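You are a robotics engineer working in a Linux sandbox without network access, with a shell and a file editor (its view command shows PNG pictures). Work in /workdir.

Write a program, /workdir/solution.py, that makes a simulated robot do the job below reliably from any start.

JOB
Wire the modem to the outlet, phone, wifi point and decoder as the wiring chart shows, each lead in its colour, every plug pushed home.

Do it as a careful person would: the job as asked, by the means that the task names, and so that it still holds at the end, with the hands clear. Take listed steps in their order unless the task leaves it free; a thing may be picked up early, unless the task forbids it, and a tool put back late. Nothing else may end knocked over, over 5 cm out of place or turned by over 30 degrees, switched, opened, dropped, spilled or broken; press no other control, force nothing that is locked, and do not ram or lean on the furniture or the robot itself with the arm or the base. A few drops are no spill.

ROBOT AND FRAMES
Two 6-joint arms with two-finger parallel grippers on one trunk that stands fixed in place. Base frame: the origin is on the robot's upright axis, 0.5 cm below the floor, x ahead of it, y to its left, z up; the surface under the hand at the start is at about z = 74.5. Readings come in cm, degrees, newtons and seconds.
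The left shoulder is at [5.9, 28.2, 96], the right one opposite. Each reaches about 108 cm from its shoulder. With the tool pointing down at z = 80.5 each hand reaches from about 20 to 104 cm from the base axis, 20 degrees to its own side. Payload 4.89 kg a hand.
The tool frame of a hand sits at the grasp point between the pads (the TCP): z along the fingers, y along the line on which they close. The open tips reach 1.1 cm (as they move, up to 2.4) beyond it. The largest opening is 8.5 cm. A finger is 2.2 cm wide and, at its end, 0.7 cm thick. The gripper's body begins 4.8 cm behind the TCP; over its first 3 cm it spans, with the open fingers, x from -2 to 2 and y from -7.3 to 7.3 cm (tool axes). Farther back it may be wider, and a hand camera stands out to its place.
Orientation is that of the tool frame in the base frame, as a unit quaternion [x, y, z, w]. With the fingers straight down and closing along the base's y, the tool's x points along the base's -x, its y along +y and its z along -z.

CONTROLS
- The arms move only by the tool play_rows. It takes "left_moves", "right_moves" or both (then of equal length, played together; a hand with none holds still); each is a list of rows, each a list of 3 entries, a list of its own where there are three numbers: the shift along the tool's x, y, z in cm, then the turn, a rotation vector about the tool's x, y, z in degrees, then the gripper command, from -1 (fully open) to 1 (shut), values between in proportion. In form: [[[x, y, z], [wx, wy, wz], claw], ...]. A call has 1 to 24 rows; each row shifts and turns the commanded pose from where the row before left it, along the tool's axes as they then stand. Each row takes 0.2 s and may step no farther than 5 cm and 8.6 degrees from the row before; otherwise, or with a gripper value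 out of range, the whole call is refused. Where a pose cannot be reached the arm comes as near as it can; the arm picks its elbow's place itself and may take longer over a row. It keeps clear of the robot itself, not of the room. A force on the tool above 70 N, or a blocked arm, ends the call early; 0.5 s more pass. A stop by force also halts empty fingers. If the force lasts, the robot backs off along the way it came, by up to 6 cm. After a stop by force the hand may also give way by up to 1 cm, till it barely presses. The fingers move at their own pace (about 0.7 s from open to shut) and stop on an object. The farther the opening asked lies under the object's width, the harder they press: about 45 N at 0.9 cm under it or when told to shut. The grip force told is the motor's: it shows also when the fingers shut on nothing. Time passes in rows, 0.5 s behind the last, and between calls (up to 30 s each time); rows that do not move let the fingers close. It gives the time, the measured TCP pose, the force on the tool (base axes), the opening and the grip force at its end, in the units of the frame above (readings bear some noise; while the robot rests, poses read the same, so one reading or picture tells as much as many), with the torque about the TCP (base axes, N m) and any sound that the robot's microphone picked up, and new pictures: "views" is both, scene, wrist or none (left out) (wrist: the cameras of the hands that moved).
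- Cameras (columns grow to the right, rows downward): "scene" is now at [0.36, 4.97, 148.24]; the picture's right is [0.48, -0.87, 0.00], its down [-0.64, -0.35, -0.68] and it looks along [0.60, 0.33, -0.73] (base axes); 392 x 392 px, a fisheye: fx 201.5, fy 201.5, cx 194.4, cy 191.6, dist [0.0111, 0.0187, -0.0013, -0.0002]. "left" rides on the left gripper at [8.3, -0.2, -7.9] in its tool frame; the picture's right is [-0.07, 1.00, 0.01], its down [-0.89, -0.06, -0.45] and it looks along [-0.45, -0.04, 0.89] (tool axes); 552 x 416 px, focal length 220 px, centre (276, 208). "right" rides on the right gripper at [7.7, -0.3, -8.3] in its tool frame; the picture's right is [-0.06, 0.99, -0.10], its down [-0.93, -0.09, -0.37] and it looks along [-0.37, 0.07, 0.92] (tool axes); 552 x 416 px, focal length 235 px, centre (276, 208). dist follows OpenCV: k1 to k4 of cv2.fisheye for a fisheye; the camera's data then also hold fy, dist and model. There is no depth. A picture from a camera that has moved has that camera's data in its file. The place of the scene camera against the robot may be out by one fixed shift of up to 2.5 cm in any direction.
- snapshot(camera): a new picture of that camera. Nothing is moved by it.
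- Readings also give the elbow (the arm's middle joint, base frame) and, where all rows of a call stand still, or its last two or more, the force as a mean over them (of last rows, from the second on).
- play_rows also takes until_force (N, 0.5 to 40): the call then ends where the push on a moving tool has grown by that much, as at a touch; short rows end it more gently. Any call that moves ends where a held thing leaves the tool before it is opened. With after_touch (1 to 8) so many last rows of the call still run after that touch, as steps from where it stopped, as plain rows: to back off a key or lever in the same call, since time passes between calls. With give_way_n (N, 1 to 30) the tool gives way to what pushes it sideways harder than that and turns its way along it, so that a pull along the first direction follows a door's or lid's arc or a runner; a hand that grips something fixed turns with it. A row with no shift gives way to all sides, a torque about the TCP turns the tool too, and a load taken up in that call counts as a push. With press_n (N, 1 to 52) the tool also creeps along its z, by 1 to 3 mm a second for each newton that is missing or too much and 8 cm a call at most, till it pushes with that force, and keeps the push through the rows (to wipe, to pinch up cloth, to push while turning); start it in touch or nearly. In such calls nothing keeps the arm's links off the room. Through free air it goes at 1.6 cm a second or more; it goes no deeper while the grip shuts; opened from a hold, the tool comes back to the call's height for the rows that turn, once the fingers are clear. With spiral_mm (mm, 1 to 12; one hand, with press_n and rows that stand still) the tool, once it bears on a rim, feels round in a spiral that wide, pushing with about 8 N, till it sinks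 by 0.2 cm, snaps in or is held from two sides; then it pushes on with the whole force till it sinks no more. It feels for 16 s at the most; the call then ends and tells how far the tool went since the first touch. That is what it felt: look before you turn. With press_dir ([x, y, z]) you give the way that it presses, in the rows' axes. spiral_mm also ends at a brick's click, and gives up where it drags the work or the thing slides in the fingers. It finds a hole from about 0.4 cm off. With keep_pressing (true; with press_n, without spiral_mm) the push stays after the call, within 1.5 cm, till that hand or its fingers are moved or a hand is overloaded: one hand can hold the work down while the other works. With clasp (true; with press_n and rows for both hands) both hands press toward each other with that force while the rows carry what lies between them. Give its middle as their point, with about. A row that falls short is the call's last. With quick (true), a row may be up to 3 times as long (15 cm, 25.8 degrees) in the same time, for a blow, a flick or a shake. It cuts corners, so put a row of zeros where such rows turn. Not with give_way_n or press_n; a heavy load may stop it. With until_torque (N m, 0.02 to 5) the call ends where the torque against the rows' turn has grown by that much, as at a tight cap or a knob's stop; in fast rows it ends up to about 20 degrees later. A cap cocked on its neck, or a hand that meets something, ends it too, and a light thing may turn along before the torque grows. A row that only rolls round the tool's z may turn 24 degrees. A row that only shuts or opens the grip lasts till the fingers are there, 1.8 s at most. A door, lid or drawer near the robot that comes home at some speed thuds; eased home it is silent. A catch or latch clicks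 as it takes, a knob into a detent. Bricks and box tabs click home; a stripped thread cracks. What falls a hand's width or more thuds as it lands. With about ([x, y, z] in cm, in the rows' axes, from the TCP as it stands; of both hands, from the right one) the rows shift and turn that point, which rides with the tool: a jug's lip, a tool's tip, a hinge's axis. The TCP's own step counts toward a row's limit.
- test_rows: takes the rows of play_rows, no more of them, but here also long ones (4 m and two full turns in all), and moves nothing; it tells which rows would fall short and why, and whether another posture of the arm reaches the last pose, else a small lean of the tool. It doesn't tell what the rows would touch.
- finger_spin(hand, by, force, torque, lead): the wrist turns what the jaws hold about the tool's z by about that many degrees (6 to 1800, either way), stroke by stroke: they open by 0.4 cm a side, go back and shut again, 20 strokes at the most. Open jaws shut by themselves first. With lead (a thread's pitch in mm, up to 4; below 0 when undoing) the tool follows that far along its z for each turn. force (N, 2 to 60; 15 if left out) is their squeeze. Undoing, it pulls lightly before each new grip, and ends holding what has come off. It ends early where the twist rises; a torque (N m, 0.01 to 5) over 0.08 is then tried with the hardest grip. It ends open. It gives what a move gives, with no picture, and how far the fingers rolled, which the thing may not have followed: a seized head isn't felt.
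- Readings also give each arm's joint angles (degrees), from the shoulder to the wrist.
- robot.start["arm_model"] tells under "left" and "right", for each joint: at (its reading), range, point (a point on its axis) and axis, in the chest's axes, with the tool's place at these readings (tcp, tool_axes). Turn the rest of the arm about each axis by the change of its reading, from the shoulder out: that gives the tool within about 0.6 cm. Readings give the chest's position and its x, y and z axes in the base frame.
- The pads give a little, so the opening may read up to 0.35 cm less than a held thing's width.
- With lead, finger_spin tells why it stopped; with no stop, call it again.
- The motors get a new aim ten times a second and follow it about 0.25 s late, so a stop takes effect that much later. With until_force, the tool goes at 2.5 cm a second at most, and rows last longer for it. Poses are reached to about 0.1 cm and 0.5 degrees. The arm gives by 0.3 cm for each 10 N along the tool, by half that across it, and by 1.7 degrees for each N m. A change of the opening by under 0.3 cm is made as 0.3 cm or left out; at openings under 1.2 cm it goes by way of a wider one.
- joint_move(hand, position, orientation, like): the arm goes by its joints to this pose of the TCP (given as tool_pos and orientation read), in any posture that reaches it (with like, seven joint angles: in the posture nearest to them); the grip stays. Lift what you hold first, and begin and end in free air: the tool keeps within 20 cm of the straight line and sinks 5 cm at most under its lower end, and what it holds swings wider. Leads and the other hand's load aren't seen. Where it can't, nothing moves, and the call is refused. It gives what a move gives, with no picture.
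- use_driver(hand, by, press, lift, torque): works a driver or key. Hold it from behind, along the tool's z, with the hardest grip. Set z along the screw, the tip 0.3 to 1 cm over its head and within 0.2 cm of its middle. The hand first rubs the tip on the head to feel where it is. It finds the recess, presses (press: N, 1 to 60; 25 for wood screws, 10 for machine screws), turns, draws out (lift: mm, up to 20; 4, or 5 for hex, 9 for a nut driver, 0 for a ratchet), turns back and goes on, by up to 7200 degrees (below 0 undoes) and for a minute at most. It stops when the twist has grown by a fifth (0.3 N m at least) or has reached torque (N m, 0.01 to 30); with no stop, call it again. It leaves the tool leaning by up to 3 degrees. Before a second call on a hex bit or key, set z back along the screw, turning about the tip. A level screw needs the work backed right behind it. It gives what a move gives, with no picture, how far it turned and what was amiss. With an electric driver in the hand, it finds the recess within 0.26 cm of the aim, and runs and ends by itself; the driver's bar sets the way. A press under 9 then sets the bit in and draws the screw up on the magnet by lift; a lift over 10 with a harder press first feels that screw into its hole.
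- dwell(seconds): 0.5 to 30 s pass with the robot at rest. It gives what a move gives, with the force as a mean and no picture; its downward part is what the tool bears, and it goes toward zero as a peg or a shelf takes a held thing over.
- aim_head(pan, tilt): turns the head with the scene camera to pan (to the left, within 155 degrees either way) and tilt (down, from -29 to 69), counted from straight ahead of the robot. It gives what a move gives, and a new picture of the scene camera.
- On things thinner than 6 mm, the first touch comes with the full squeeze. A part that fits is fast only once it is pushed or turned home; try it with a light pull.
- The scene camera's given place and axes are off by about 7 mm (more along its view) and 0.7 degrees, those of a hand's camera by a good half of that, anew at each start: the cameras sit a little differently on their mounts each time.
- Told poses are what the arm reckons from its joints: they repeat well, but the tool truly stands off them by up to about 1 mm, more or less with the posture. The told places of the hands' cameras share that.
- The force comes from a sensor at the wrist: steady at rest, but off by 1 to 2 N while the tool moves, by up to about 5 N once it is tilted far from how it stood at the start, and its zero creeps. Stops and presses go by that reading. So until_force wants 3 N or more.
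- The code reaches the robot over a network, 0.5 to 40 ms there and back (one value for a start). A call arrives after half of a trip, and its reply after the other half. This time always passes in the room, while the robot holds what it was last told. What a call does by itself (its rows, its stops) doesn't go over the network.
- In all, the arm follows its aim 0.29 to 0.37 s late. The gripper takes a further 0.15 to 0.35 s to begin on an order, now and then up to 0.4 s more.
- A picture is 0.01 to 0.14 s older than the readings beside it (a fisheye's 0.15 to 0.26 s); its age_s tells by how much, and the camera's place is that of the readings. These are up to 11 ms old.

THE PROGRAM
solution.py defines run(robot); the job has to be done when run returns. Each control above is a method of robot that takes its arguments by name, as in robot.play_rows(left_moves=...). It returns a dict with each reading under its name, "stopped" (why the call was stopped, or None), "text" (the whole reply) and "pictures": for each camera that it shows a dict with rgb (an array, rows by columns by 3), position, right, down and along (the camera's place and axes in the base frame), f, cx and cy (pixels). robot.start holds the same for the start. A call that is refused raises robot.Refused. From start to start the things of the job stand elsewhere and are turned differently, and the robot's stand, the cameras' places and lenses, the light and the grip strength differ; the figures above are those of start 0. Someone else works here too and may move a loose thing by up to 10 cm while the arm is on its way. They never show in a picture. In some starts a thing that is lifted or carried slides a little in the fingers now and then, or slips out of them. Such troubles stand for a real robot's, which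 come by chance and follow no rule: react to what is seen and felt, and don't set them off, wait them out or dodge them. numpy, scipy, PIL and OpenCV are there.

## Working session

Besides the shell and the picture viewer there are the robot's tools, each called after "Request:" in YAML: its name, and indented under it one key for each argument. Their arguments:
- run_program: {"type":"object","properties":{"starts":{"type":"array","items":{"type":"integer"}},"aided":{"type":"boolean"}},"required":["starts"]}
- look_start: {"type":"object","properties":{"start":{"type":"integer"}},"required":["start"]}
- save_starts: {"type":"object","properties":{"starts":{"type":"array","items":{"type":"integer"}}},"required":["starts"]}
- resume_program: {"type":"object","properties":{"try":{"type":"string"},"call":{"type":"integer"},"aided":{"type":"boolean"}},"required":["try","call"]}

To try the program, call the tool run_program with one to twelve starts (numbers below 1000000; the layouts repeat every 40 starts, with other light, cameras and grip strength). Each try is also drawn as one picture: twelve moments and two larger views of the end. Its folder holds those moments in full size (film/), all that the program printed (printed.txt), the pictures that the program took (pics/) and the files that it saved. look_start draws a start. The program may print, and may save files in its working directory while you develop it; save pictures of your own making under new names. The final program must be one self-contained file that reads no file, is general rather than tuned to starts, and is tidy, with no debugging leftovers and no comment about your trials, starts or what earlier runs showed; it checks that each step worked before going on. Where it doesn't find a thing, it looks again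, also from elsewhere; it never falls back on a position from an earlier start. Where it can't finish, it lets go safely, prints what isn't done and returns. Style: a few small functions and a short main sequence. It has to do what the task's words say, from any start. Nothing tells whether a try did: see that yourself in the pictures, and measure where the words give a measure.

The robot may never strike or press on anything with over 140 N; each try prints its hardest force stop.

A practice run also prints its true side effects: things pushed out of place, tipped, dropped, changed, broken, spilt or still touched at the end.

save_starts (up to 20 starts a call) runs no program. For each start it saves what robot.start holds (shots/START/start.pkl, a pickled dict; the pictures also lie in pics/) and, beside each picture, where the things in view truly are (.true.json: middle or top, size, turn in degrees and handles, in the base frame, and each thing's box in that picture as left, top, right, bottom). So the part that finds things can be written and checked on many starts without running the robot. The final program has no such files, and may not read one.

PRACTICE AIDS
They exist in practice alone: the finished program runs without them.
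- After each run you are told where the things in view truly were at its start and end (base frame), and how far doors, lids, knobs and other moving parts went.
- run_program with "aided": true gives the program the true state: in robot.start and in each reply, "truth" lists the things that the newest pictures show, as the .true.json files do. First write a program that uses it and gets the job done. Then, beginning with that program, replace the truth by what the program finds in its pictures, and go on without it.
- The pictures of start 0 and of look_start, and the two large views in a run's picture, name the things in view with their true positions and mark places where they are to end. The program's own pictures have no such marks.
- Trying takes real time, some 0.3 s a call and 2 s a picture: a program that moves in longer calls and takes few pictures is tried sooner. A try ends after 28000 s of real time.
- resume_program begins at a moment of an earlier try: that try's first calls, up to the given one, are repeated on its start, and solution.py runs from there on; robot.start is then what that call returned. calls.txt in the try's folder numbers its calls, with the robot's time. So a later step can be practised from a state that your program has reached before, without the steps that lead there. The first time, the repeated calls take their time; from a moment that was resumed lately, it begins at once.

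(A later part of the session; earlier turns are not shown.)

```bash
cd /workdir; wc -l dev/*.py | tail -50; cat dev/a_core.py
```

```text
  315 dev/a_core.py
  171 dev/b_see.py
   53 dev/base.py
  454 dev/c_act.py
   68 dev/calib.py
   28 dev/cam.py
    9 dev/data.py
   10 dev/ed.py
   14 dev/mont.py
   30 dev/off.py
  107 dev/p1.py
   14 dev/plan.py
   20 dev/rec.py
   28 dev/show.py
   11 dev/t1.py
   16 dev/t10.py
   23 dev/t11.py
   23 dev/t12.py
   17 dev/t13.py
   24 dev/t14.py
   22 dev/t15.py
   20 dev/t16.py
   15 dev/t17.py
   20 dev/t18.py
   11 dev/t19.py
    6 dev/t2.py
   24 dev/t3.py
   31 dev/t4.py
   10 dev/t5.py
   11 dev/t6.py
   12 dev/t7.py
   16 dev/t8.py
   17 dev/t9.py
   61 dev/z_dev.py
   31 dev/z_exp.py
 1742 total
"""Wires the modem to the outlet, phone, wifi point and decoder.

Lengths are in cm, angles in degrees. Once the modem is found, all work is done in the bench
frame: its origin is on the table under the modem's ports, x points into the sockets, z up.
"""
import itertools
from typing import NamedTuple

import cv2
import numpy as np
from scipy.optimize import least_squares
from scipy.spatial.transform import Rotation

X, Y, Z = np.eye(3)

# The kit at scale 1. The scale of this kit is measured from the spacing of the modem's ports.
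PORTS = {"DSL": 6.0, "PHONE": 2.0, "LAN 1": -2.0, "LAN 2": -6.0}
SOCKET_SIZE = (1.3, 0.95)
SOCKET_HEIGHT = 3.44

REACH = 88.0
WIDE = 8.5


def unit(vector):
    return vector / np.linalg.norm(vector, axis=-1, keepdims=True)


def heading(yaw):
    return np.stack([np.cos(np.radians(yaw)), np.sin(np.radians(yaw)), np.zeros_like(yaw)], -1)


def bearing(vector):
    return np.degrees(np.arctan2(vector[1], vector[0]))


def wrap(angle, around=0.0):
    return (angle - around + 180) % 360 - 180 + around


def span(reach, step):
    """Evenly spaced values from -reach to reach."""
    count = round(reach / step)
    return np.arange(-count, count + 1) * float(step)


def corners(xs, ys, zs):
    return np.array(list(itertools.product(xs, ys, zs)), float)


def turn(angles):
    """The rotation for (yaw, roll, pitch); pitch lifts the x axis."""
    return Rotation.from_euler("ZXY", np.multiply(angles, [1, 1, -1]), degrees=True).as_matrix()


def angles_of(axes):
    return Rotation.from_matrix(axes).as_euler("ZXY", degrees=True) * [1, 1, -1]


class Pose(NamedTuple):
    """A place and its axes. A hand's x points away from its camera and its z up the fingers."""
    at: np.ndarray
    axes: np.ndarray

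    def place(self, points):
        return self.at + np.asarray(points) @ self.axes.T

    def then(self, other):
        return Pose(self.place(other.at), self.axes @ other.axes)

    def inverse(self):
        return Pose(-self.at @ self.axes, self.axes.T)

    def shifted(self, shift):
        return Pose(self.at + shift, self.axes)


def pose(at, yaw=0.0, roll=0.0, pitch=0.0):
    return Pose(np.array(at, float), turn([yaw, roll, pitch]))


def told_camera(picture):
    return Pose(picture["position"], np.column_stack([picture[k] for k in ("right", "down", "along")]))


class View:
    """A hand camera's picture and the pose that it was taken from."""

    def __init__(self, picture, frame, mount_error):
        self.picture, self.rgb = picture, picture["rgb"]
        self.camera = frame.then(told_camera(picture)).then(mount_error)

    def pixels(self, points):
        local = (points - self.camera.at) @ self.camera.axes
        middle = np.array([self.picture["cx"], self.picture["cy"]]) - 0.5
        return middle + self.picture["f"] * local[..., :2] / np.maximum(local[..., 2:], 0.1)

    def sample(self, image, grid):
        return cv2.remap(image, self.pixels(grid).astype(np.float32), None, cv2.INTER_LINEAR)

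    def fill(self, image, points, value):
        """Paints the outline of the solid that these points span."""
        cv2.fillConvexPoly(image, cv2.convexHull(self.pixels(points).round().astype(np.int32)), value)


TOOL_AXES = np.diag([-1.0, 1.0, -1.0])


class Arm:
    """One arm with its gripper and camera. frame takes its readings to the working frame."""

    def __init__(self, robot, name, side):
        self.robot, self.name, self.side = robot, name, side
        self.frame = self.mount_error = pose([0, 0, 0])
        self.claw, self.snagged = -1.0, False
        self.read(robot.start)
        self.camera = self.hand.inverse().then(self.look().camera)

    def read(self, reply):
        self.reply = reply
        self.opening = reply[f"{self.name}_opening"]
        return not reply["stopped"]

    @property
    def hand(self):
        axes = Rotation.from_quat(self.reply[f"{self.name}_orientation"]).as_matrix() @ TOOL_AXES
        return self.frame.then(Pose(np.array(self.reply[f"{self.name}_tool_pos"]), axes))

    @property
    def force(self):
        return self.frame.axes @ self.reply[f"{self.name}_wrist_force"]

    def look(self):
        return View(self.robot.snapshot(camera=self.name)["pictures"][self.name], self.frame, self.mount_error)

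    def stretch(self, hand):
        """Distance and direction in which the arm has to stretch for this pose."""
        column = self.robot.start["arm_model"][self.name]["point"][0]
        out = hand.place([0, 0, 24]) - self.frame.place(np.add(column, self.robot.start["chest position"]))
        return np.linalg.norm(out), bearing(out) + self.side * np.degrees(13.3 / np.linalg.norm(out[:2]))

    def angles(self, hand):
        """Yaw, roll and pitch, with the yaw counted the way that the wrist can turn."""
        yaw, roll, pitch = angles_of(hand.axes)
        return np.array([wrap(yaw, self.stretch(hand)[1]), roll, pitch])

    def reaches(self, hand, spare=0.0):
        distance, direction = self.stretch(hand)
        apart = np.linalg.norm((hand.at - self.parking(-self.side).at)[:2])
        return distance < REACH - spare and abs(self.angles(hand)[0] - direction) < 165 and apart > 26

    def play(self, rows, **options):
        return self.read(self.robot.play_rows(**{f"{self.name}_moves": rows}, **options))

    def rest(self, rows=1, **options):
        return self.play([[[0, 0, 0], [0, 0, 0], self.claw]] * rows, **options)

    def open(self, width):
        """Sets the opening that the fingers take with the next move."""
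        self.claw = 1 - 2 * width / WIDE

    def grip(self, width):
        self.open(width)
        self.rest()

    def push(self, force, rows=3, **options):
        """Presses toward the sockets. True if a snap was heard."""
        self.rest(rows, press_n=force, press_dir=(TOOL_AXES @ self.hand.axes[0]).tolist(), **options)
        return "snap" in str(self.reply.get("heard"))

    def rows_to(self, goal, step):
        start = self.hand
        first, last = self.angles(start), self.angles(goal)
        count = int(np.ceil(max(np.linalg.norm(goal.at - start.at) / step, abs(last - first).sum() / 8, 1)))
        shares = np.cumsum([0] + [1] * count + [0.5, 0.15] * (count > 1))
        path = [pose(start.at + share * (goal.at - start.at), *(first + share * (last - first)))
                for share in shares / shares[-1]]
        steps = [a.inverse().then(b) for a, b in itertools.pairwise(path)]
        return [[(TOOL_AXES @ s.at).tolist(),
                 (TOOL_AXES @ Rotation.from_matrix(s.axes).as_rotvec(degrees=True)).tolist(), self.claw]
                for s in steps]

    def go(self, goal, step=4.5, **options):
        """Moves straight to the pose. False if something stopped the hand on the way."""
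        rows = self.rows_to(goal, step)
        moved = all(self.play(rows[i:i + 24], **options) for i in range(0, len(rows), 24))
        log_move(self, goal, moved, options)
        return moved and np.linalg.norm(self.hand.at - goal.at) < 1

    def aimed(self, eye, target, spin=0.0):
        """The hand's pose that puts its camera at eye, looking at target."""
        along = unit(np.subtract(target, eye))
        right = unit(np.cross(Z, along))
        camera = Pose(np.array(eye, float), np.column_stack([right, np.cross(along, right), along]) @ turn([spin, 0, 0]))
        return camera.then(self.camera.inverse())

    def look_from(self, hand):
        self.open(WIDE)
        self.go(hand)
        return self.look()

    def parking(self, side):
        return self.frame.then(pose([38, 40 * side, 108]))

    def park(self):
        goal = self.parking(self.side)
        if np.linalg.norm(goal.at - self.hand.at) > 3:
            self.open(WIDE)
            self.go(goal)


def pattern(cell, half_width, half_height, boxes):
    """A template made of boxes, each given as (y, z, width, height, brightness)."""
    y, z = np.meshgrid(span(half_width, cell), span(half_height, cell))
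    image = sum(value * np.clip((width / 2 - abs(y - at_y)) / cell + 0.5, 0, 1)
                * np.clip((height / 2 - abs(z - at_z)) / cell + 0.5, 0, 1)
                for at_y, at_z, width, height, value in boxes)
    return cell, cv2.GaussianBlur(image.astype(np.float32), None, max(0.07 / cell, 0.7))


MODEM_FACE = pattern(0.2, 7.6, 2.0, [box for y in PORTS.values()
                                     for box in ((y, 0, *SOCKET_SIZE, -1), (y, 1.5, 2.7, 0.8, -0.3))])
WHITE_FACE = pattern(0.1, 2.2, 2.2, [(0, 0, *SOCKET_SIZE, -1), (0, 1.6, 2.7, 0.8, -0.3)])
BLACK_FACE = pattern(0.1, 2.2, 2.2, [(0, 0, *SOCKET_SIZE, -0.6), (0, 0, 1.5, 1.15, 0.4), (0, 1.6, 2.7, 0.8, 1)])
WHITE_SOCKET = pattern(0.03, 1.3, 1.0, [(0, 0, *SOCKET_SIZE, -1)])
BLACK_SOCKET = pattern(0.03, 1.2, 0.9, [(0, 0, 1.22, 0.87, -1), (0, 0, 1.45, 1.1, 1)])


def sweep(views, sought, centre, reach, yaws=(0.0,), slack=0):
    """Score, place and yaw of the upright face near centre on which the views best show a pattern."""
    cell, template = sought
    greys = [cv2.cvtColor(view.rgb, cv2.COLOR_RGB2GRAY).astype(np.float32) for view in views]
    rows, columns = np.array(template.shape) // 2
    y, z = np.meshgrid(span(reach[1] + columns * cell, cell), span(reach[2] + rows * cell, cell))
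    best = (-1.0, centre, 0.0)
    for yaw, depth in itertools.product(yaws, span(reach[0], cell * (2 + slack))):
        grid = centre + depth * heading(yaw) + y[..., None] * heading(yaw + 90) + z[..., None] * Z
        scores = [cv2.matchTemplate(view.sample(grey, grid), template, cv2.TM_CCOEFF_NORMED)
                  for view, grey in zip(views, greys)]
        score = np.mean([0.2 * s + 0.8 * cv2.dilate(s, np.ones((2 * slack + 1,) * 2)) for s in scores], 0)
        row, column = np.unravel_index(score.argmax(), score.shape)
        if score[row, column] > best[0]:
            best = (score[row, column], grid[row + rows, column + columns], yaw)
    return best


def find_modem(arms):
    """A first guess at the bench frame, in the base frame, from a picture of each hand."""
    for back, height in ((45, 102), (50, 96), (40, 108)):
        views = [arm.look_from(arm.aimed([back, 18 * arm.side, height], [85, 8 * arm.side, 88])) for arm in arms]
        score, centre, yaw = sweep(views, MODEM_FACE, np.array([85, 0, 78]), (22, 42, 1.8), span(28, 4), slack=2)
        log("modem", score, centre, yaw)
        if score > 0.55:
            return pose(centre - SOCKET_HEIGHT * Z, yaw)
    raise GiveUp("the modem was not found")


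def port_sightings(view):
    """(y of the port, its pixel) for each port of the modem, if the view shows its whole face."""
    whole, centre, yaw = sweep([view], MODEM_FACE, SOCKET_HEIGHT * Z, (2, 2, 1.6), span(6, 3))
    found = [(y, *sweep([view], WHITE_SOCKET, centre + y * heading(yaw + 90), (0, 0.7, 0.6), [yaw])[:2])
             for y in PORTS.values()]
    return [(y, view.pixels(at)) for y, score, at in found if whole > 0.65 and score > 0.85]


def calibrate(arm, views):
    """Fits the bench frame and the camera's mount error to the ports as seen. Gives the kit's scale."""
    sightings = [(view.picture, y, pixel) for view in views for y, pixel in port_sightings(view)]

    def unpack(x):
        return pose(x[:3], x[3]).then(arm.frame), pose(x[4:7], *x[7:10]), 1 + x[10] / 10

    def misfit(x):
        frame, mount_error, scale = unpack(x)
        return np.concatenate([View(picture, frame, mount_error).pixels(scale * (y * Y + SOCKET_HEIGHT * Z)) - pixel
                               for picture, y, pixel in sightings] + [0.3 * x[4:], 0.01 * x[:4]])

    fit = least_squares(misfit, least_squares(misfit, np.zeros(11), loss="soft_l1").x, loss="cauchy", f_scale=0.7)
    log("calibrate", arm.name, len(sightings), np.median(abs(fit.fun)), abs(fit.fun).max(), fit.x)
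    if len(sightings) < 18 or np.percentile(abs(fit.fun), 90) > 0.7 or abs(fit.x[4:]).max() > 2:
        return None
    arm.frame, arm.mount_error, scale = unpack(fit.x)
    return scale


class GiveUp(Exception):
    """The job cannot go on."""


DEVICES = {"outlet": (WHITE_FACE, WHITE_SOCKET, 36), "phone": (BLACK_FACE, BLACK_SOCKET, 21),
           "decoder": (BLACK_FACE, BLACK_SOCKET, -21), "wifi point": (WHITE_FACE, WHITE_SOCKET, -36)}
STATIONS = [((-34, 12, 20), 6, 0), ((-19, -10, 12), 0, 0), ((-16, 2, 22), 0, 0), ((-23, 2, 14), 0, 45),
            ((-23, 4, 14), 0, -45), ((-19, 14, 11), 4, 0), ((-19, 12, 11), 19, 0), ((-19, 26, 10), 28, 0), ((-19, 38, 10), 30, 0)]


def survey_side(arm):
    """Calibrates the arm's camera and finds the sockets of the modem and of the devices on its side."""
    for shift in ([0, 0, 0], [-2, 2, 3], [1, -2, 5]):
        views = [arm.look_from(arm.aimed(np.add(eye, shift) * [1, arm.side, 1], [0, y * arm.side, 6], spin))
                 for eye, y, spin in STATIONS]
        scale = calibrate(arm, views)
        if scale is None:
            continue
        views = [View(view.picture, arm.frame, arm.mount_error) for view in views[-3:]]
        sockets = {name: scale * (y * Y + SOCKET_HEIGHT * Z) for name, y in PORTS.items()}
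        for name, (face, socket, y) in DEVICES.items():
            if y * arm.side > 0:
                score, at, _ = sweep(views, face, y * Y + SOCKET_HEIGHT * Z, (3, 6, 0.8))
                fine, at, _ = sweep(views, socket, at, (0.4, 0.3, 0.3))
                log(name, score, fine, at, scale * SOCKET_HEIGHT)
                if min(score, fine) > 0.5:
                    sockets[name] = at
        if len(sockets) == len(PORTS) + 2:
            return scale, sockets
    raise GiveUp(f"the sockets on the {arm.name} were not found")
```

```bash
cd /workdir; cat dev/b_see.py
```

```text
LEAD_COLOURS = {"grey": (128, 120, 112), "green": (42, 122, 52), "blue": (24, 76, 128), "yellow": (200, 150, 38)}
GREY, YELLOW = 0, 3
OPPONENTS = np.array([[0.707, -0.707, 0], [0.408, 0.408, -0.816], [0.2, 0.2, 0.2]], np.float32)
HOUSINGS = {"modem": (11.5, 9.0, 6.3), "outlet": (4.5, 3.8, 7.6), "phone": (10.0, 4.8, 6.3),
            "decoder": (10.0, 5.6, 6.3), "wifi point": (6.5, 3.8, 11.3)}
NOSE, FRONT, REAR, HALF_WIDTH, HALF_HEIGHT = 2.33, 1.05, -1.35, 0.72, 0.67
random = np.random.default_rng(0)


class Bench:
    """The scale of the kit, its sockets, and the devices as boxes from one corner to the other."""

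    def __init__(self, scale, sockets):
        self.scale, self.sockets, boxes = scale, sockets, []
        for name, (depth, half, height) in HOUSINGS.items():
            parts = [[(0, -half, 0), (depth, half, height)], [(depth / 2 - 1.3, -half - 2.3, 0), (depth / 2 + 1.3, half + 2.3, 0.3)]]
            if name == "phone":
                parts.append([(4.5, -2.4, height), (depth, 2.4, 19.5)])
            boxes += [sockets.get(name, Z) * [1, 1, 0] + scale * np.array(part) for part in parts]
        self.boxes = np.array(boxes + [[(12, -30, 0), (30, 30, 60)]])
        self.home, self.last_seen = set(), []

    def seated_boxes(self):
        return [self.sockets[name] + [(-4.5, -0.8, -0.7), (0, 0.8, 0.7)] for name in self.home]

    def clears(self, points, margin=0.25):
        points, boxes = np.reshape(points, (-1, 1, 3)), np.array([*self.boxes, *self.seated_boxes()])
        return not ((points > boxes[:, 0] - margin) & (points < boxes[:, 1] + margin)).all(-1).any()


def colour_shares(rgb, table):
    """For each pixel, how far (0 to 1) it departs from the table's colour toward each lead's."""
    light = (table.mean(-1)[..., None, None] / 60 + 0.01) ** 0.7
    expected = (light * np.float32([*LEAD_COLOURS.values(), (0, 0, 0)]) - table[..., None, :]) @ OPPONENTS.T
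    change = (rgb - table) @ OPPONENTS.T
    length = np.linalg.norm(expected, axis=-1) + 1e-3
    along = np.einsum("...ck,...k->...c", expected, change) / length
    likeness = np.exp(12 * (along / (np.linalg.norm(change, axis=-1, keepdims=True) + 1e-3) - 0.5))
    shares = np.clip(1.6 * along / (length + 8) - 0.25, 0, 1) * likeness / (likeness.sum(-1, keepdims=True) + 1)
    bleached = shares[..., GREY] * np.clip((rgb[..., 0] - np.float32(230)) / 15, 0, 1)
    shares[..., GREY] -= 0.5 * bleached
    shares[..., YELLOW] += 0.7 * bleached
    return shares[..., :-1]


class Sight:
    """A view with its pixels told apart by the leads' colours."""

    def __init__(self, view, bench):
        self.view, self.scale = view, bench.scale
        devices = np.zeros(view.rgb.shape[:2], np.uint8)
        for box in bench.boxes:
            view.fill(devices, corners(*box.T), 1)
        free = np.float32((devices == 0) & (view.rgb.max(-1) > 35))[..., None]
        around = cv2.blur(np.dstack([free * view.rgb, free + 1e-3]), (51, 51))
        table = np.where(free, view.rgb, around[..., :3] / around[..., 3:]).astype(np.uint8)
        table = cv2.medianBlur(table, int(1500 / view.camera.at[2]) | 1).astype(np.float32)
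        self.shares = np.ascontiguousarray(colour_shares(view.rgb, table))
        self.shares[devices > 0, GREY] *= 0.3
        for box in bench.seated_boxes():
            view.fill(self.shares, corners(*box.T), 0)
        tones = cv2.GaussianBlur(view.rgb @ OPPONENTS.T * np.float32([1, 1, 1.5]), None, 0.7)
        self.layers = [np.dstack([tones, share]) for share in np.moveaxis(self.shares, -1, 0)]


class Edge(NamedTuple):
    """A piece of a plug's outline. It runs along the plug's axis (x) and out from it (in half widths of its part)."""
    part: int
    x: tuple
    out: tuple
    weight: float
    facing: int = 0
    nearer: tuple = (0, 0)  # how much nearer than the axis it lies when seen from behind and from ahead


BODY, METAL, ROUND = range(3)
OUTLINE = Edge(*map(np.array, zip(
    Edge(METAL, (NOSE - 0.1, NOSE - 0.1), (0.1, 0.7), 0.3, 1, (0.3, -0.3)),
    Edge(METAL, (FRONT + 0.35, NOSE - 0.3), (1, 1), 0.6),
    Edge(BODY, (FRONT, FRONT), (0.1, 0.8), 0.5, 1, (0.62, 0.4)),
    Edge(BODY, (0, FRONT - 0.25), (1, 1), 0.7),
    Edge(BODY, (REAR + 0.25, -0.3), (1, 1), 0.7),
    Edge(BODY, (REAR, REAR), (0.68, 0.88), 0.3, -1, (-0.62, 0.62)),
    Edge(ROUND, (REAR - 0.3, REAR - 1.3), (0.41, 0.25), 0.7),
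    Edge(ROUND, (REAR - 1.5, REAR - 2.3), (0.23, 0.23), 0.3))))
SECTIONS = np.transpose([(0.58, 0.51, 0.11), (0.55, 0.28, 0), (0, 0, 1)])
CORE = corners((-1.0, -0.15, 0.7), (-0.45, 0, 0.45), [0])


def plug_scores(sight, colour, poses, slack):
    """How well the sight shows a plug at each of the poses (x, y, z, yaw, roll, pitch); about 1 for a plain one."""
    along, across, up = turn(poses[:, 3:]).transpose(2, 0, 1)
    eye = sight.view.camera.at - poses[:, :3]
    aside = unit(np.cross(eye, along))
    seen_axes = sight.scale * np.stack([along, aside, np.cross(along, aside)], 1)

    def sample(points):
        return sight.view.sample(sight.layers[colour], poses[:, None, :3] + points @ seen_axes)

    turned = abs(np.stack([np.sum(aside * across, 1), np.sum(aside * up, 1)], 1))
    halves = (turned @ SECTIONS[:2] + SECTIONS[2])[:, OUTLINE.part]
    nearer = OUTLINE.nearer.T[(np.sum(eye * along, 1) > 0).astype(int)]
    margin = slack + 0.006 * np.linalg.norm(eye[0])
    merit = 0
    for side in (-1, 1):
        inside, outside = (
            sample(np.stack(np.broadcast_arrays(
                np.linspace(*OUTLINE.x.T, 4) + step * OUTLINE.facing,
                side * (np.linspace(*OUTLINE.out.T, 4) * halves[:, None] + step * (OUTLINE.facing == 0)),
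                nearer[:, None]), -1).reshape(len(poses), -1, 3)).reshape(len(poses), 4, -1, 4).mean(1)
            for step in (-margin, margin))
        contrast = np.linalg.norm((inside - outside)[..., :3], axis=-1)
        merit += contrast / (contrast + 25) + (OUTLINE.part != METAL) * (0.7 * inside[..., 3] - 0.5 * outside[..., 3])
    return np.average(merit / 2, 1, OUTLINE.weight) * np.sqrt(0.05 + sample(CORE)[..., 3].mean(1))


class Plug(NamedTuple):
    score: float
    pose: Pose
    colour: int


def likeliest(plugs):
    return max(plugs, key=lambda plug: plug.score)


def fit_plug(sights, colour, guess, spread):
    """The plug that the sights best show within about spread of the guess."""
    best = np.array([[*guess.at, *angles_of(guess.axes)]])
    for shrink in np.geomspace(1, 0.02, 12):
        count = int(150 + 900 * shrink)
        trials = best[random.integers(len(best), size=count)] + shrink * random.normal(size=(count, 6)) * spread
        trials = np.vstack([best, trials])
        trials[:, 4:] = np.clip(trials[:, 4:], -50, 50)
        scores = np.mean([plug_scores(sight, colour, trials, 0.15 * shrink) for sight in sights], 0)
        best = trials[np.argsort(-scores)[:count // 20]]
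    return Plug(scores.max(), pose(best[0, :3], *best[0, 3:]), colour)


def plan_view(centre, reach, cell, height):
    """A level grid of points around centre."""
    x, y = np.meshgrid(centre[0] + span(reach, cell), centre[1] + span(reach, cell), indexing="ij")
    return np.dstack([x, y, np.full_like(x, height)])


def loose_plugs(sight):
    """What looks like a plug lying on the table, the likeliest first."""
    grid = plan_view(sight.view.camera.at, 0.8 * sight.view.camera.at[2], 0.2, HALF_HEIGHT * sight.scale)
    shares = cv2.GaussianBlur(sight.view.sample(sight.shares, grid), None, 1.0)
    thick = cv2.erode(shares.sum(-1), cv2.getStructuringElement(cv2.MORPH_ELLIPSE, (5, 5)))
    found = []
    for colour in range(len(LEAD_COLOURS)):
        blobs = cv2.GaussianBlur(thick * shares[..., colour], None, 2.0) * (grid[..., 0] < 9)
        peaks = (blobs == cv2.dilate(blobs, np.ones((7, 7)))) & (blobs > 0.08)
        for seed in grid[peaks][np.argsort(-blobs[peaks])[:8]]:
            rough = fit_plug([sight], colour, pose(seed), [0.7, 0.7, 0, 150, 0, 0]).pose
            found += [fit_plug([sight], colour, guess, [0.7, 0.7, 0, 10, 0, 0])
                      for guess in (rough, rough.then(pose([-0.3, 0, 0], 180)))]
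    return distinct(found)


def distinct(plugs):
    """The plugs, the likeliest first, without those that lie on a likelier one."""
    kept = []
    for plug in sorted(plugs, key=lambda plug: -plug.score):
        rivals = [other for other in kept if other.colour == plug.colour or other.score > plug.score + 0.25]
        if all((abs(other.pose.inverse().place(plug.pose.at))[:2] > [3, 1.1]).any() for other in rivals):
            kept.append(plug)
    return kept
```

```bash
cd /workdir; cat dev/c_act.py
```

```text
def overhead(arm, eye, yaw=0.0):
    """The pose with the fingers straight down that puts the arm's camera at eye."""
    return pose(eye, yaw).then(pose(-arm.camera.at))


def call_up(arms, suits):
    """The arm that suits best (the lowest value), with the other one parked."""
    arm, other = sorted(arms, key=suits)
    other.park()
    return arm


WIRING = [("DSL", "outlet"), ("PHONE", "phone"), ("LAN 1", "wifi point"), ("LAN 2", "decoder")]
SURVEY = corners((-15, -27, -40), (0, 14, -14, 30, -30, 46, -46), [29])


def search(arms, bench, colour, count, doubted):
    """Looks over the table, first where the lead was last seen, till it has seen that many of its plugs."""
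    hint = np.mean([plug.pose.at for plug in bench.last_seen if plug.colour == colour] or [SURVEY[0]], 0)
    stations = [eye for eye in SURVEY + random.uniform(-1, 1, SURVEY.shape) * [1, 4, 1]
                if any(arm.reaches(overhead(arm, eye)) for arm in arms)]
    found = []
    for index, eye in enumerate(sorted(stations, key=lambda eye: np.linalg.norm((eye - hint)[:2]))):
        arm = call_up(arms, lambda arm: (not arm.reaches(overhead(arm, eye)), np.linalg.norm(arm.hand.at - eye)))
        seen = [plug._replace(score=plug.score - 0.25 * nearness(plug.pose.at, doubted, 1.5))
                for plug in loose_plugs(Sight(arm.look_from(overhead(arm, eye)), bench)) if bench.clears(plug.pose.at)]
        log("  survey", arm.name, eye, *seen)
        bench.last_seen += [plug for plug in seen if plug.score > 0.8]
        found = distinct(found + [plug for plug in seen if plug.colour == colour and plug.score > 0.35])
        if sum(plug.score > 0.8 - 0.03 * index for plug in found) >= count:
            break
    bench.last_seen = [plug for plug in bench.last_seen if plug.colour != colour] + found[:count]
    return found[:count]


def nearness(point, others, radius):
    return sum(np.exp(-np.sum((point - other)[:2] ** 2) / radius ** 2) for other in others)


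def close_up_eyes(plug):
    middle = np.array([min(plug.at[0] - 3, -14), plug.at[1], 20])
    return [middle + side * 4 * heading(bearing(plug.axes[:, 1])) for side in (-1, 1)]


def close_up(arm, bench, rough):
    """Two sights from either side of the plug, and the plug as they show it."""
    sights = [Sight(arm.look_from(overhead(arm, eye)), bench) for eye in close_up_eyes(rough.pose)]
    guesses = [rough.pose.then(pose([x, 0, 0], yaw)) for x, yaw in ((0, 0), (-1, 0), (1, 0), (0, 180))]
    flat = likeliest(fit_plug(sights, rough.colour, guess, [0.6, 0.6, 0, 10, 0, 0]) for guess in guesses)
    free = likeliest(fit_plug(sights, rough.colour, flat.pose.shifted(lift * Z), [0.3 + lift / 3] * 2 + [0.7, 8, 25, 12])
                     for lift in (0, 1, 2.5))
    raised = free.pose.at[2] > flat.pose.at[2] + 0.2 and free.score > flat.score + 0.1
    log("  close", arm.name, flat, free, raised)
    return sights, free._replace(pose=free.pose.shifted(-0.2 * Z)) if raised else flat


def trace_cord(sights, plug):
    """Poses along the cord, a centimetre apart, each pointing toward the plug."""
    at, yaw, path = plug.pose.place([-2.4, 0, 0]), bearing(plug.pose.axes[:, 0]), []
    turns, ahead = span(40, 4), np.arange(0.5, 2.6, 0.25)
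    while len(path) < 30:
        path.append(pose(at, yaw))
        at = np.array([*at[:2], max(0.3, 0.85 * at[2])])
        rays = at - ahead[:, None, None] * heading(yaw + turns)
        support = np.mean([sight.view.sample(sight.shares, rays + side * heading(yaw + 90))[..., plug.colour]
                           for sight in sights for side in (-0.2, 0, 0.2)], (0, 1)) - 0.002 * abs(turns)
        if support.max() < 0.15 and len(path) > 2:
            break
        yaw += turns[support.argmax()]
        at = at - heading(yaw)
    return path


def clutter_gauge(sights, plug, cord):
    """A function that tells for points how surely (0 to 1) something but this plug and cord lies or hangs there."""
    parts = [(plug.pose, (REAR - 0.15, FRONT + 0.15), HALF_WIDTH + 0.1, HALF_HEIGHT),
             (plug.pose, (-2.6, NOSE + 0.2), 0.65, 0.4), *((piece, (-0.8, 0.8), 0.45, 0.2) for piece in cord)]
    images = []
    for sight in sights:
        own = np.zeros_like(sight.shares)
        for part, ends, y, z in parts:
            sight.view.fill(own, part.place(sight.scale * corners(ends, (-y, y), (-z, z))),
                            [float(colour in (plug.colour, GREY)) for colour in range(len(LEAD_COLOURS))])
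        images.append(np.minimum(np.sum(sight.shares * (1 - own), -1), 1))

    def gauge(points):
        lying, hanging = ([sight.view.sample(image, points * [1, 1, 0] + height * Z) for sight, image in zip(sights, images)]
                          for height in (0.5, 2.5))
        return np.maximum(np.max(lying, 0), np.min(hanging, 0))
    return gauge


def hand_shape(opening):
    """Points on the outside of the gripper and its camera, in the hand's frame."""
    heights = np.arange(-TIP, 20, 0.6)
    half_x = np.interp(heights, [-TIP, 1, 2.7, 7.8, 9, 16, 17], [1.1, 1.1, 1.5, 2.0, 3.9, 4.2, 6])
    half_y = np.interp(heights, [-TIP, 0, 2.7, 6.5, 9, 10, 16, 17],
                       [opening / 2 + 0.7, opening / 2 + 1.5, opening / 2 + 3.2, 6.5, 6.5, 4.3, 4.2, 6])
    rings = [corners((-x, 0, x), (-y, 0, y), [z]) for x, y, z in zip(half_x, half_y, heights)]
    return np.vstack(rings + [corners((-11, -8, -5), (-3, 0, 3), (7.3, 12))])


TIP = 2.35


class Grasp(NamedTuple):
    cost: float
    hand: Pose
    opening: float
    pluggable: bool


def hand_over(spot, roll, pitch, opening, height=0.0):
    """The hand's pose with its fingertips either side of spot, as low as the table lets them."""
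    axes = turn([bearing(spot.axes[:, 0]), roll, pitch])
    lowest = 0.15 + abs(axes[2, :2]) @ [1.1, opening / 2 + 0.6]
    return Pose(np.array([*spot.at[:2], max(lowest, height)]) + TIP * axes[:, 2], axes)


def body_grasps(plug, extra):
    """The ways to take the plug so that it can be plugged in."""
    for along, opening, (roll, pitch) in itertools.product(
            (-0.55, -1.1), (2.8, 2.1), ((0, 15), (0, 4), (0, 30), (8, 10), (-8, 10), (16, 4), (-16, 4))):
        spot = plug.pose.then(pose(along * X))
        cost = extra + 0.06 * (2.8 - opening) - 0.2 * along + 0.01 * abs(roll) + 0.003 * abs(pitch - 15)
        if abs(angles_of(plug.pose.axes)[1] - roll) < 30:
            yield Grasp(cost, hand_over(spot, roll, pitch, opening, spot.at[2] - 0.3), opening, True)


def moving_grasps(piece, width, extra):
    """The ways to take a piece of the lead just to move it."""
    for skew, flip, pitch, aside in itertools.product((0, -25, 25), (0, 180), (5, 30, 50), (0, -0.4, 0.4)):
        opening = width + 1.4 + 0.03 * abs(skew)
        cost = extra + 0.006 * abs(skew) + 0.004 * pitch + 0.1 * abs(aside) + 0.0002 * flip
        spot = piece.then(pose(aside * Y, skew + flip))
        yield Grasp(cost, hand_over(spot, 0, pitch, opening, spot.at[2] - 0.8), opening, False)


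def plug_grasps(plug, cord, clutter, tries):
    """All ways to take the plug. A plug under a cord is not lifted, and the more tries, the less a detour pays."""
    covered = 8 * max(clutter(plug.pose.place(corners(span(2.2, 0.2) + 0.3, span(1, 0.2), [0]))[None]).mean() - 0.04, 0)
    detour = 0.55 + 0.1 * tries
    log("  covered", covered)
    yield from body_grasps(plug, covered)
    for along in (0, 0.9):
        yield from moving_grasps(plug.pose.then(pose(along * X)), 2 * HALF_WIDTH, detour + covered - 0.1)
    for index, piece in enumerate(cord[1:]):
        yield from moving_grasps(piece, CORD_WIDTH, detour + 0.012 * index)


CORD_WIDTH = 0.5


def choose_grasp(arm, bench, options, clutter, failed):
    """The cheapest grasp that the arm can make without meeting a device, or None."""
    prints = np.array([grasp.hand.place(corners(span(1.2, 0.4), span(1, 0.15) * (grasp.opening / 2 + 0.7), [-TIP]))
                       for grasp in options])
    costs = 5 * clutter(prints).mean(1) + [grasp.cost + 0.5 * nearness(under.mean(0), failed, 1.4)
                                           for grasp, under in zip(options, prints)]
    for index in np.argsort(costs):
        grasp = options[index]
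        if arm.reaches(grasp.hand) and bench.clears(grasp.hand.place(hand_shape(grasp.opening))):
            log("  grasp", grasp.cost, costs[index], grasp.hand, grasp.opening, grasp.pluggable, 0)
            return grasp
    return None


def pick(arm, grasp):
    """Closes the fingers at the grasp. True if they hold one thing."""
    arm.open(grasp.opening)
    if not arm.go(grasp.hand.shifted(11 * Z)):
        return False
    if arm.go(grasp.hand.shifted(2 * Z), until_force=8):
        arm.go(grasp.hand, 0.4, until_force=8)
    if np.linalg.norm(arm.hand.at - grasp.hand.at) > 0.6:
        log("  blocked", arm)
        return False
    arm.grip(0)
    log("  gripped", arm)
    return 0.1 < arm.opening < 1.65


def lifted(hand, height):
    """The way up to that height and then away from the devices."""
    above = hand.shifted(max(height - hand.at[2], 1.5) * Z)
    return [above] + [above.shifted((-8 - hand.at[0]) * X)] * int(hand.at[0] > -7)


def shake_off(arm):
    """Takes the hand gently farther from the sockets than a cord reaches, working the fingers if one hangs on."""
    start = arm.hand
    for _ in range(6):
        arm.open(WIDE)
        if arm.go(arm.parking(arm.side), until_force=7):
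            arm.snagged = False
            return
        log("  hooked", arm)
        arm.go(start, until_force=7)
        arm.grip(0)
    raise GiveUp(f"a cord is caught on the {arm.name} hand")


def let_go(arm):
    """Opens the fingers a little and takes the hand up and away from the devices."""
    if arm.claw == 1:
        arm.grip(max(arm.opening + 1.0, 2.4))
    for goal in lifted(arm.hand, 14):
        arm.snagged |= not arm.go(goal, until_force=7)
    if arm.snagged:
        shake_off(arm)


def carry(arm, *goals):
    """Moves what is held through the poses. False if it snags or slips out."""
    for goal in goals:
        if not arm.go(goal, until_force=7) or arm.opening < 0.1:
            log("  carry stopped", arm)
            arm.snagged |= arm.opening > 0.1
            return False
    return True


def lay_down(arm, goal):
    """Carries what is held over to the goal and lowers it there."""
    if carry(arm, *lifted(arm.hand, goal.at[2] + 4.5), goal.shifted(4.5 * Z)):
        arm.go(goal.shifted(0.5 * Z), until_force=5)
        return True
    return False


def at_socket(bench, socket, held):
    """The hand's pose at which the nose of the held plug meets the mouth of the socket."""
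    return pose(bench.sockets[socket] - NOSE * bench.scale * X).then(held.inverse())


USUAL_HOLD = hand_over(pose([-0.55, 0, 0]), 0, 15, 2.8).inverse().then(pose(HALF_HEIGHT * Z))


def hold_of(arm, plug):
    """The plug's pose in the hand: the fingers have centred and squared it."""
    held = arm.hand.inverse().then(plug.pose)
    return pose(held.at * [1, 0, 1], pitch=angles_of(held.axes)[2])


def push_home(arm, mouth):
    """Pushes the held plug in from the socket's mouth, feeling for the way if need be. True once it snaps."""
    snapped = arm.push(14)
    log("  pushed", arm.hand.at - mouth.at, arm)
    if not snapped and arm.hand.at[0] - mouth.at[0] < 0.3:
        snapped = arm.push(12, spiral_mm=8)
        log("  spiral", arm.hand.at - mouth.at, arm)
    for force in (28, 40, 52):
        if snapped or arm.opening < 1 or arm.hand.at[0] - mouth.at[0] < 0.3:
            break
        snapped = arm.push(force, 4, keep_pressing=True)
        log("  push", force, arm.hand.at - mouth.at, arm)
    arm.push(1)
    return snapped


def plug_in(arm, mouth):
    """Brings the held plug to the socket's mouth and pushes it home. If that fails, it is drawn back."""
    if not carry(arm, *lifted(arm.hand, mouth.at[2] + 1.8), mouth.shifted([-6, 0, 1.8])):
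        return False
    log("  in hand", HELD[0], truth_held(arm))
    if carry(arm, mouth.shifted([-1.5, 0, 0.3]), mouth.shifted(-0.5 * X)):
        arm.go(mouth.shifted(X), 0.15, until_force=5)
        if push_home(arm, mouth):
            return True
    arm.go(arm.hand.shifted(-3 * X), 0.3, until_force=40)
    return False


def clear_spots(bench, plug, clutter, socket):
    """Poses on the table to which the plug can be moved so that its cord follows taut, the freest first."""
    places = corners(np.arange(-38, -10, 1.5), span(45, 1.5), [0])
    moved = np.linalg.norm(places - plug.pose.at, axis=1)
    costs = 0.2 * np.maximum(5 - moved, 0) + 0.004 * abs(places - bench.sockets[socket])[:, 1]
    seated = [bench.sockets[end] for end in WIRING[plug.colour] if end in bench.home]
    anchor = seated[0] - 8 * X if seated else plug.pose.place(-14 * X)
    stretched = np.linalg.norm(places - anchor, axis=1)
    if seated:
        costs += 0.02 * abs(stretched - 32) + 0.3 * np.maximum(stretched - 34, 0)
    else:
        costs += 0.01 * abs(moved - 8) + 0.1 * np.maximum(14 - stretched, 0)
    spots = [pose(at, bearing(at - anchor)) for at in places]
    costs += 4 * clutter(np.array([spot.place(corners(span(3.6, 0.4), span(3.6, 0.4), [0.5])) for spot in spots])).mean(1)
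    return [spots[index] for index in np.argsort(costs)]


def better_place(arm, takers, plug, grasp, spots):
    """Where the hand is to take the plug so that one of the takers can get it, or to tow it out by its cord."""
    hold = pose(plug.pose.at * [1, 1, 0], bearing(plug.pose.axes[:, 0])).inverse().then(grasp.hand)
    if np.linalg.norm(hold.at[:2]) > 10:
        way = unit(unit((grasp.hand.at - plug.pose.at) * [1, 1, 0]) - 1.2 * X)
        goals = (grasp.hand.shifted(way * far) for far in (14, 10, 6))
    else:
        goals = (spot.then(hold) for spot in spots if abs(bearing(spot.axes[:, 0])) < 135
                 and any(taker.reaches(spot.then(USUAL_HOLD.inverse()), 7) for taker in takers))
    goal = next(filter(arm.reaches, goals), grasp.hand)
    log("  shift to", goal)
    return goal


def next_end(bench, plugs, sockets, failed):
    """The plug to take next and its socket, paired and ordered so that the cord need not cross itself."""
    if len(plugs) < 2:
        return plugs[0], sockets[0]
    left = plugs[0].pose.axes[:, 1] + plugs[1].pose.axes[:, 1]
    pairs = zip(sorted(plugs, key=lambda plug: plug.pose.at @ left), sorted(sockets, key=lambda name: bench.sockets[name][1]))
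    return max(pairs, key=lambda pair: pair[0].pose.at[0] + 60 * min(pair[0].score, 0.9)
               - 20 * int(nearness(pair[0].pose.at, failed, 10) / 2))


def arm_for(arms, bench, plug, socket):
    """The arm that can best take the plug and, if possible, bring it to the socket."""
    def suits(arm):
        hand = plug.pose.then(USUAL_HOLD.inverse())
        takes = arm.reaches(hand.shifted(8 * Z)) and all(arm.reaches(overhead(arm, eye)) for eye in close_up_eyes(plug.pose))
        return not (takes and arm.reaches(at_socket(bench, socket, USUAL_HOLD))), not takes, arm.stretch(hand)[0]
    return call_up(arms, suits)


def shows_plug(arm, bench, colour, socket):
    """Whether two sights from above both show a plug of that colour standing out of the socket."""
    mouth = bench.sockets[socket]
    yaw = min((-90, 90), key=lambda yaw: arm.stretch(overhead(arm, mouth, yaw))[0])
    sights = [Sight(arm.look_from(overhead(arm, mouth + [-6, 0, 21] + aside * heading(yaw), yaw)), bench)
              for aside in (-8, 2)]
    boots = mouth - heading(span(6, 2))[:, None] * np.arange(2.6, 4, 0.2)[:, None]
    share = np.min([sight.view.sample(sight.shares, boots)[..., colour] for sight in sights], 0).mean(1).max()
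    log("  socket", socket, Plug(share, pose(mouth - 1.1 * X), colour))
    return share > 0.3


def secure(arms, bench, colour, socket):
    """Looks whether the socket holds its plug. One that was not heard to snap is pushed home."""
    snapped = socket in bench.home
    bench.home.discard(socket)
    mouth = at_socket(bench, socket, USUAL_HOLD)
    arm = call_up(arms, lambda arm: (not arm.reaches(mouth, 6), not arm.reaches(mouth), np.linalg.norm(arm.hand.at - mouth.at)))
    present = shows_plug(arm, bench, colour, socket)
    if present and not snapped:
        if pick(arm, Grasp(0, mouth.shifted(0.6 * X), 2.4, True)):
            push_home(arm, mouth)
        let_go(arm)
        present = shows_plug(arm, bench, colour, socket)
    if present:
        bench.home.add(socket)


def handle(arms, arm, bench, sights, plug, socket, failed):
    """Takes the plug. Plugs it in if it sits squarely in the hand, and else lays it out for another go."""
    cord = trace_cord(sights, plug)
    clutter = clutter_gauge(sights, plug, cord)
    grasp = choose_grasp(arm, bench, list(plug_grasps(plug, cord, clutter, len(failed))), clutter, failed)
    log_picture(sights, plug, cord, grasp)
    failed.append(grasp.hand.place(-TIP * Z) if grasp else plug.pose.at)
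    if not (grasp and pick(arm, grasp)):
        return let_go(arm)
    log_held(hold_of(arm, plug))
    mouth = at_socket(bench, socket, hold_of(arm, plug))
    square = grasp.pluggable and -0.055 < arm.opening / bench.scale - 2 * HALF_WIDTH < 0.1
    if square and arm.reaches(mouth) and bench.clears(mouth.place(hand_shape(1.5)) + 1.2 * X, 0):
        if plug_in(arm, mouth):
            bench.home.add(socket)
        elif arm.opening > 0.1:
            lay_down(arm, grasp.hand)
        let_go(arm)
        if socket not in bench.home:
            secure(arms, bench, plug.colour, socket)
    else:
        takers = [other for other in arms if other.reaches(at_socket(bench, socket, USUAL_HOLD))]
        goal = better_place(arm, takers, plug, grasp, clear_spots(bench, plug, clutter, socket))
        if not lay_down(arm, goal) and arm.opening > 0.1:
            lay_down(arm, grasp.hand)
        let_go(arm)


def set_aside(arms, bench, colour):
    """Lifts a lead that lies on the wrong side by its middle and lays it where no wired cord will cover it."""
    side, failed = np.sign(bench.sockets[WIRING[colour][1]][1]), []
    for _ in range(3):
        plugs = search(arms, bench, colour, 1, failed)
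        if not plugs or plugs[0].pose.place(-12 * X)[1] * side > 0 or plugs[0].pose.at[0] < -30:
            return
        x, y, _ = plugs[0].pose.place(-12 * X)
        arm = call_up(arms, lambda arm: arm.side * side)
        log("TRY aside", arm.name, 0)
        sights = [Sight(arm.look_from(overhead(arm, [min(x, -15) - back, y, 24])), bench) for back in (0, 7)]
        plug = fit_plug(sights, colour, plugs[0].pose, [0.6, 0.6, 0, 10, 0, 0])
        cord = trace_cord(sights, plug)
        options = [grasp for index, piece in enumerate(cord)
                   for grasp in moving_grasps(piece, CORD_WIDTH + 0.4, 0.04 * abs(index - 24))]
        grasp = len(cord) > 15 and choose_grasp(arm, bench, options, clutter_gauge(sights, plug, cord), failed)
        log_picture(sights, plug, cord, grasp, 25)
        failed.append(plug.pose.at)
        if grasp and pick(arm, grasp):
            lead = pose(grasp.hand.at * [1, 1, 0], bearing(plug.pose.at - grasp.hand.at))
            goal = pose([-40, arm.parking(0.5 * arm.side).at[1], 0], 90 * side).then(lead.inverse().then(grasp.hand))
            carry(arm, arm.hand.shifted(15 * Z), arm.hand.shifted([-8, 0, 33]), goal.shifted([0, 22 * side, 31]),
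                  goal.shifted([0, 21 * side, 24]), goal.shifted(0.8 * Z))
        let_go(arm)


def wire(arms, bench, colour):
    """Plugs in both ends of a lead."""
    doubted, failed = [], []
    for _ in range(10):
        sockets = [name for name in WIRING[colour] if name not in bench.home]
        plugs = sockets and search(arms, bench, colour, len(sockets), doubted)
        if not plugs:
            return
        rough, socket = next_end(bench, plugs, sockets, failed)
        arm = arm_for(arms, bench, rough, socket)
        log("TRY", socket, arm.name, max(a.reply["t"] for a in arms))
        sights, plug = close_up(arm, bench, rough)
        if plug.score > 0.65 - 0.1 * nearness(rough.pose.at, doubted, 1.5):
            handle(arms, arm, bench, sights, plug, socket, failed)
            if socket in bench.home:
                failed.clear()
        else:
            doubted.append(rough.pose.at)


def measure_bench(arms):
    guess, scales, sockets = find_modem(arms), [], {}
    for arm in arms:
        arm.frame = guess.inverse()
    for arm, other in (arms, arms[::-1]):
        other.park()
        scale, found = survey_side(arm)
        scales.append(scale)
        sockets.update(found)
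    return Bench(np.mean(scales), sockets)


def run(robot):
    arms = [Arm(robot, "left", 1), Arm(robot, "right", -1)]
    bench = measure_bench(arms)
    log_end(arms, bench)
    for colour in range(1, len(WIRING)):
        set_aside(arms, bench, colour)
    for _ in range(3):
        for colour in range(len(WIRING)):
            wire(arms, bench, colour)
        for socket in sorted(bench.home, key=lambda name: bench.sockets[name][1]):
            secure(arms, bench, next(c for c, ends in enumerate(WIRING) if socket in ends), socket)
        if len(bench.home) == len(bench.sockets):
            break
    for arm in arms:
        arm.park()
```

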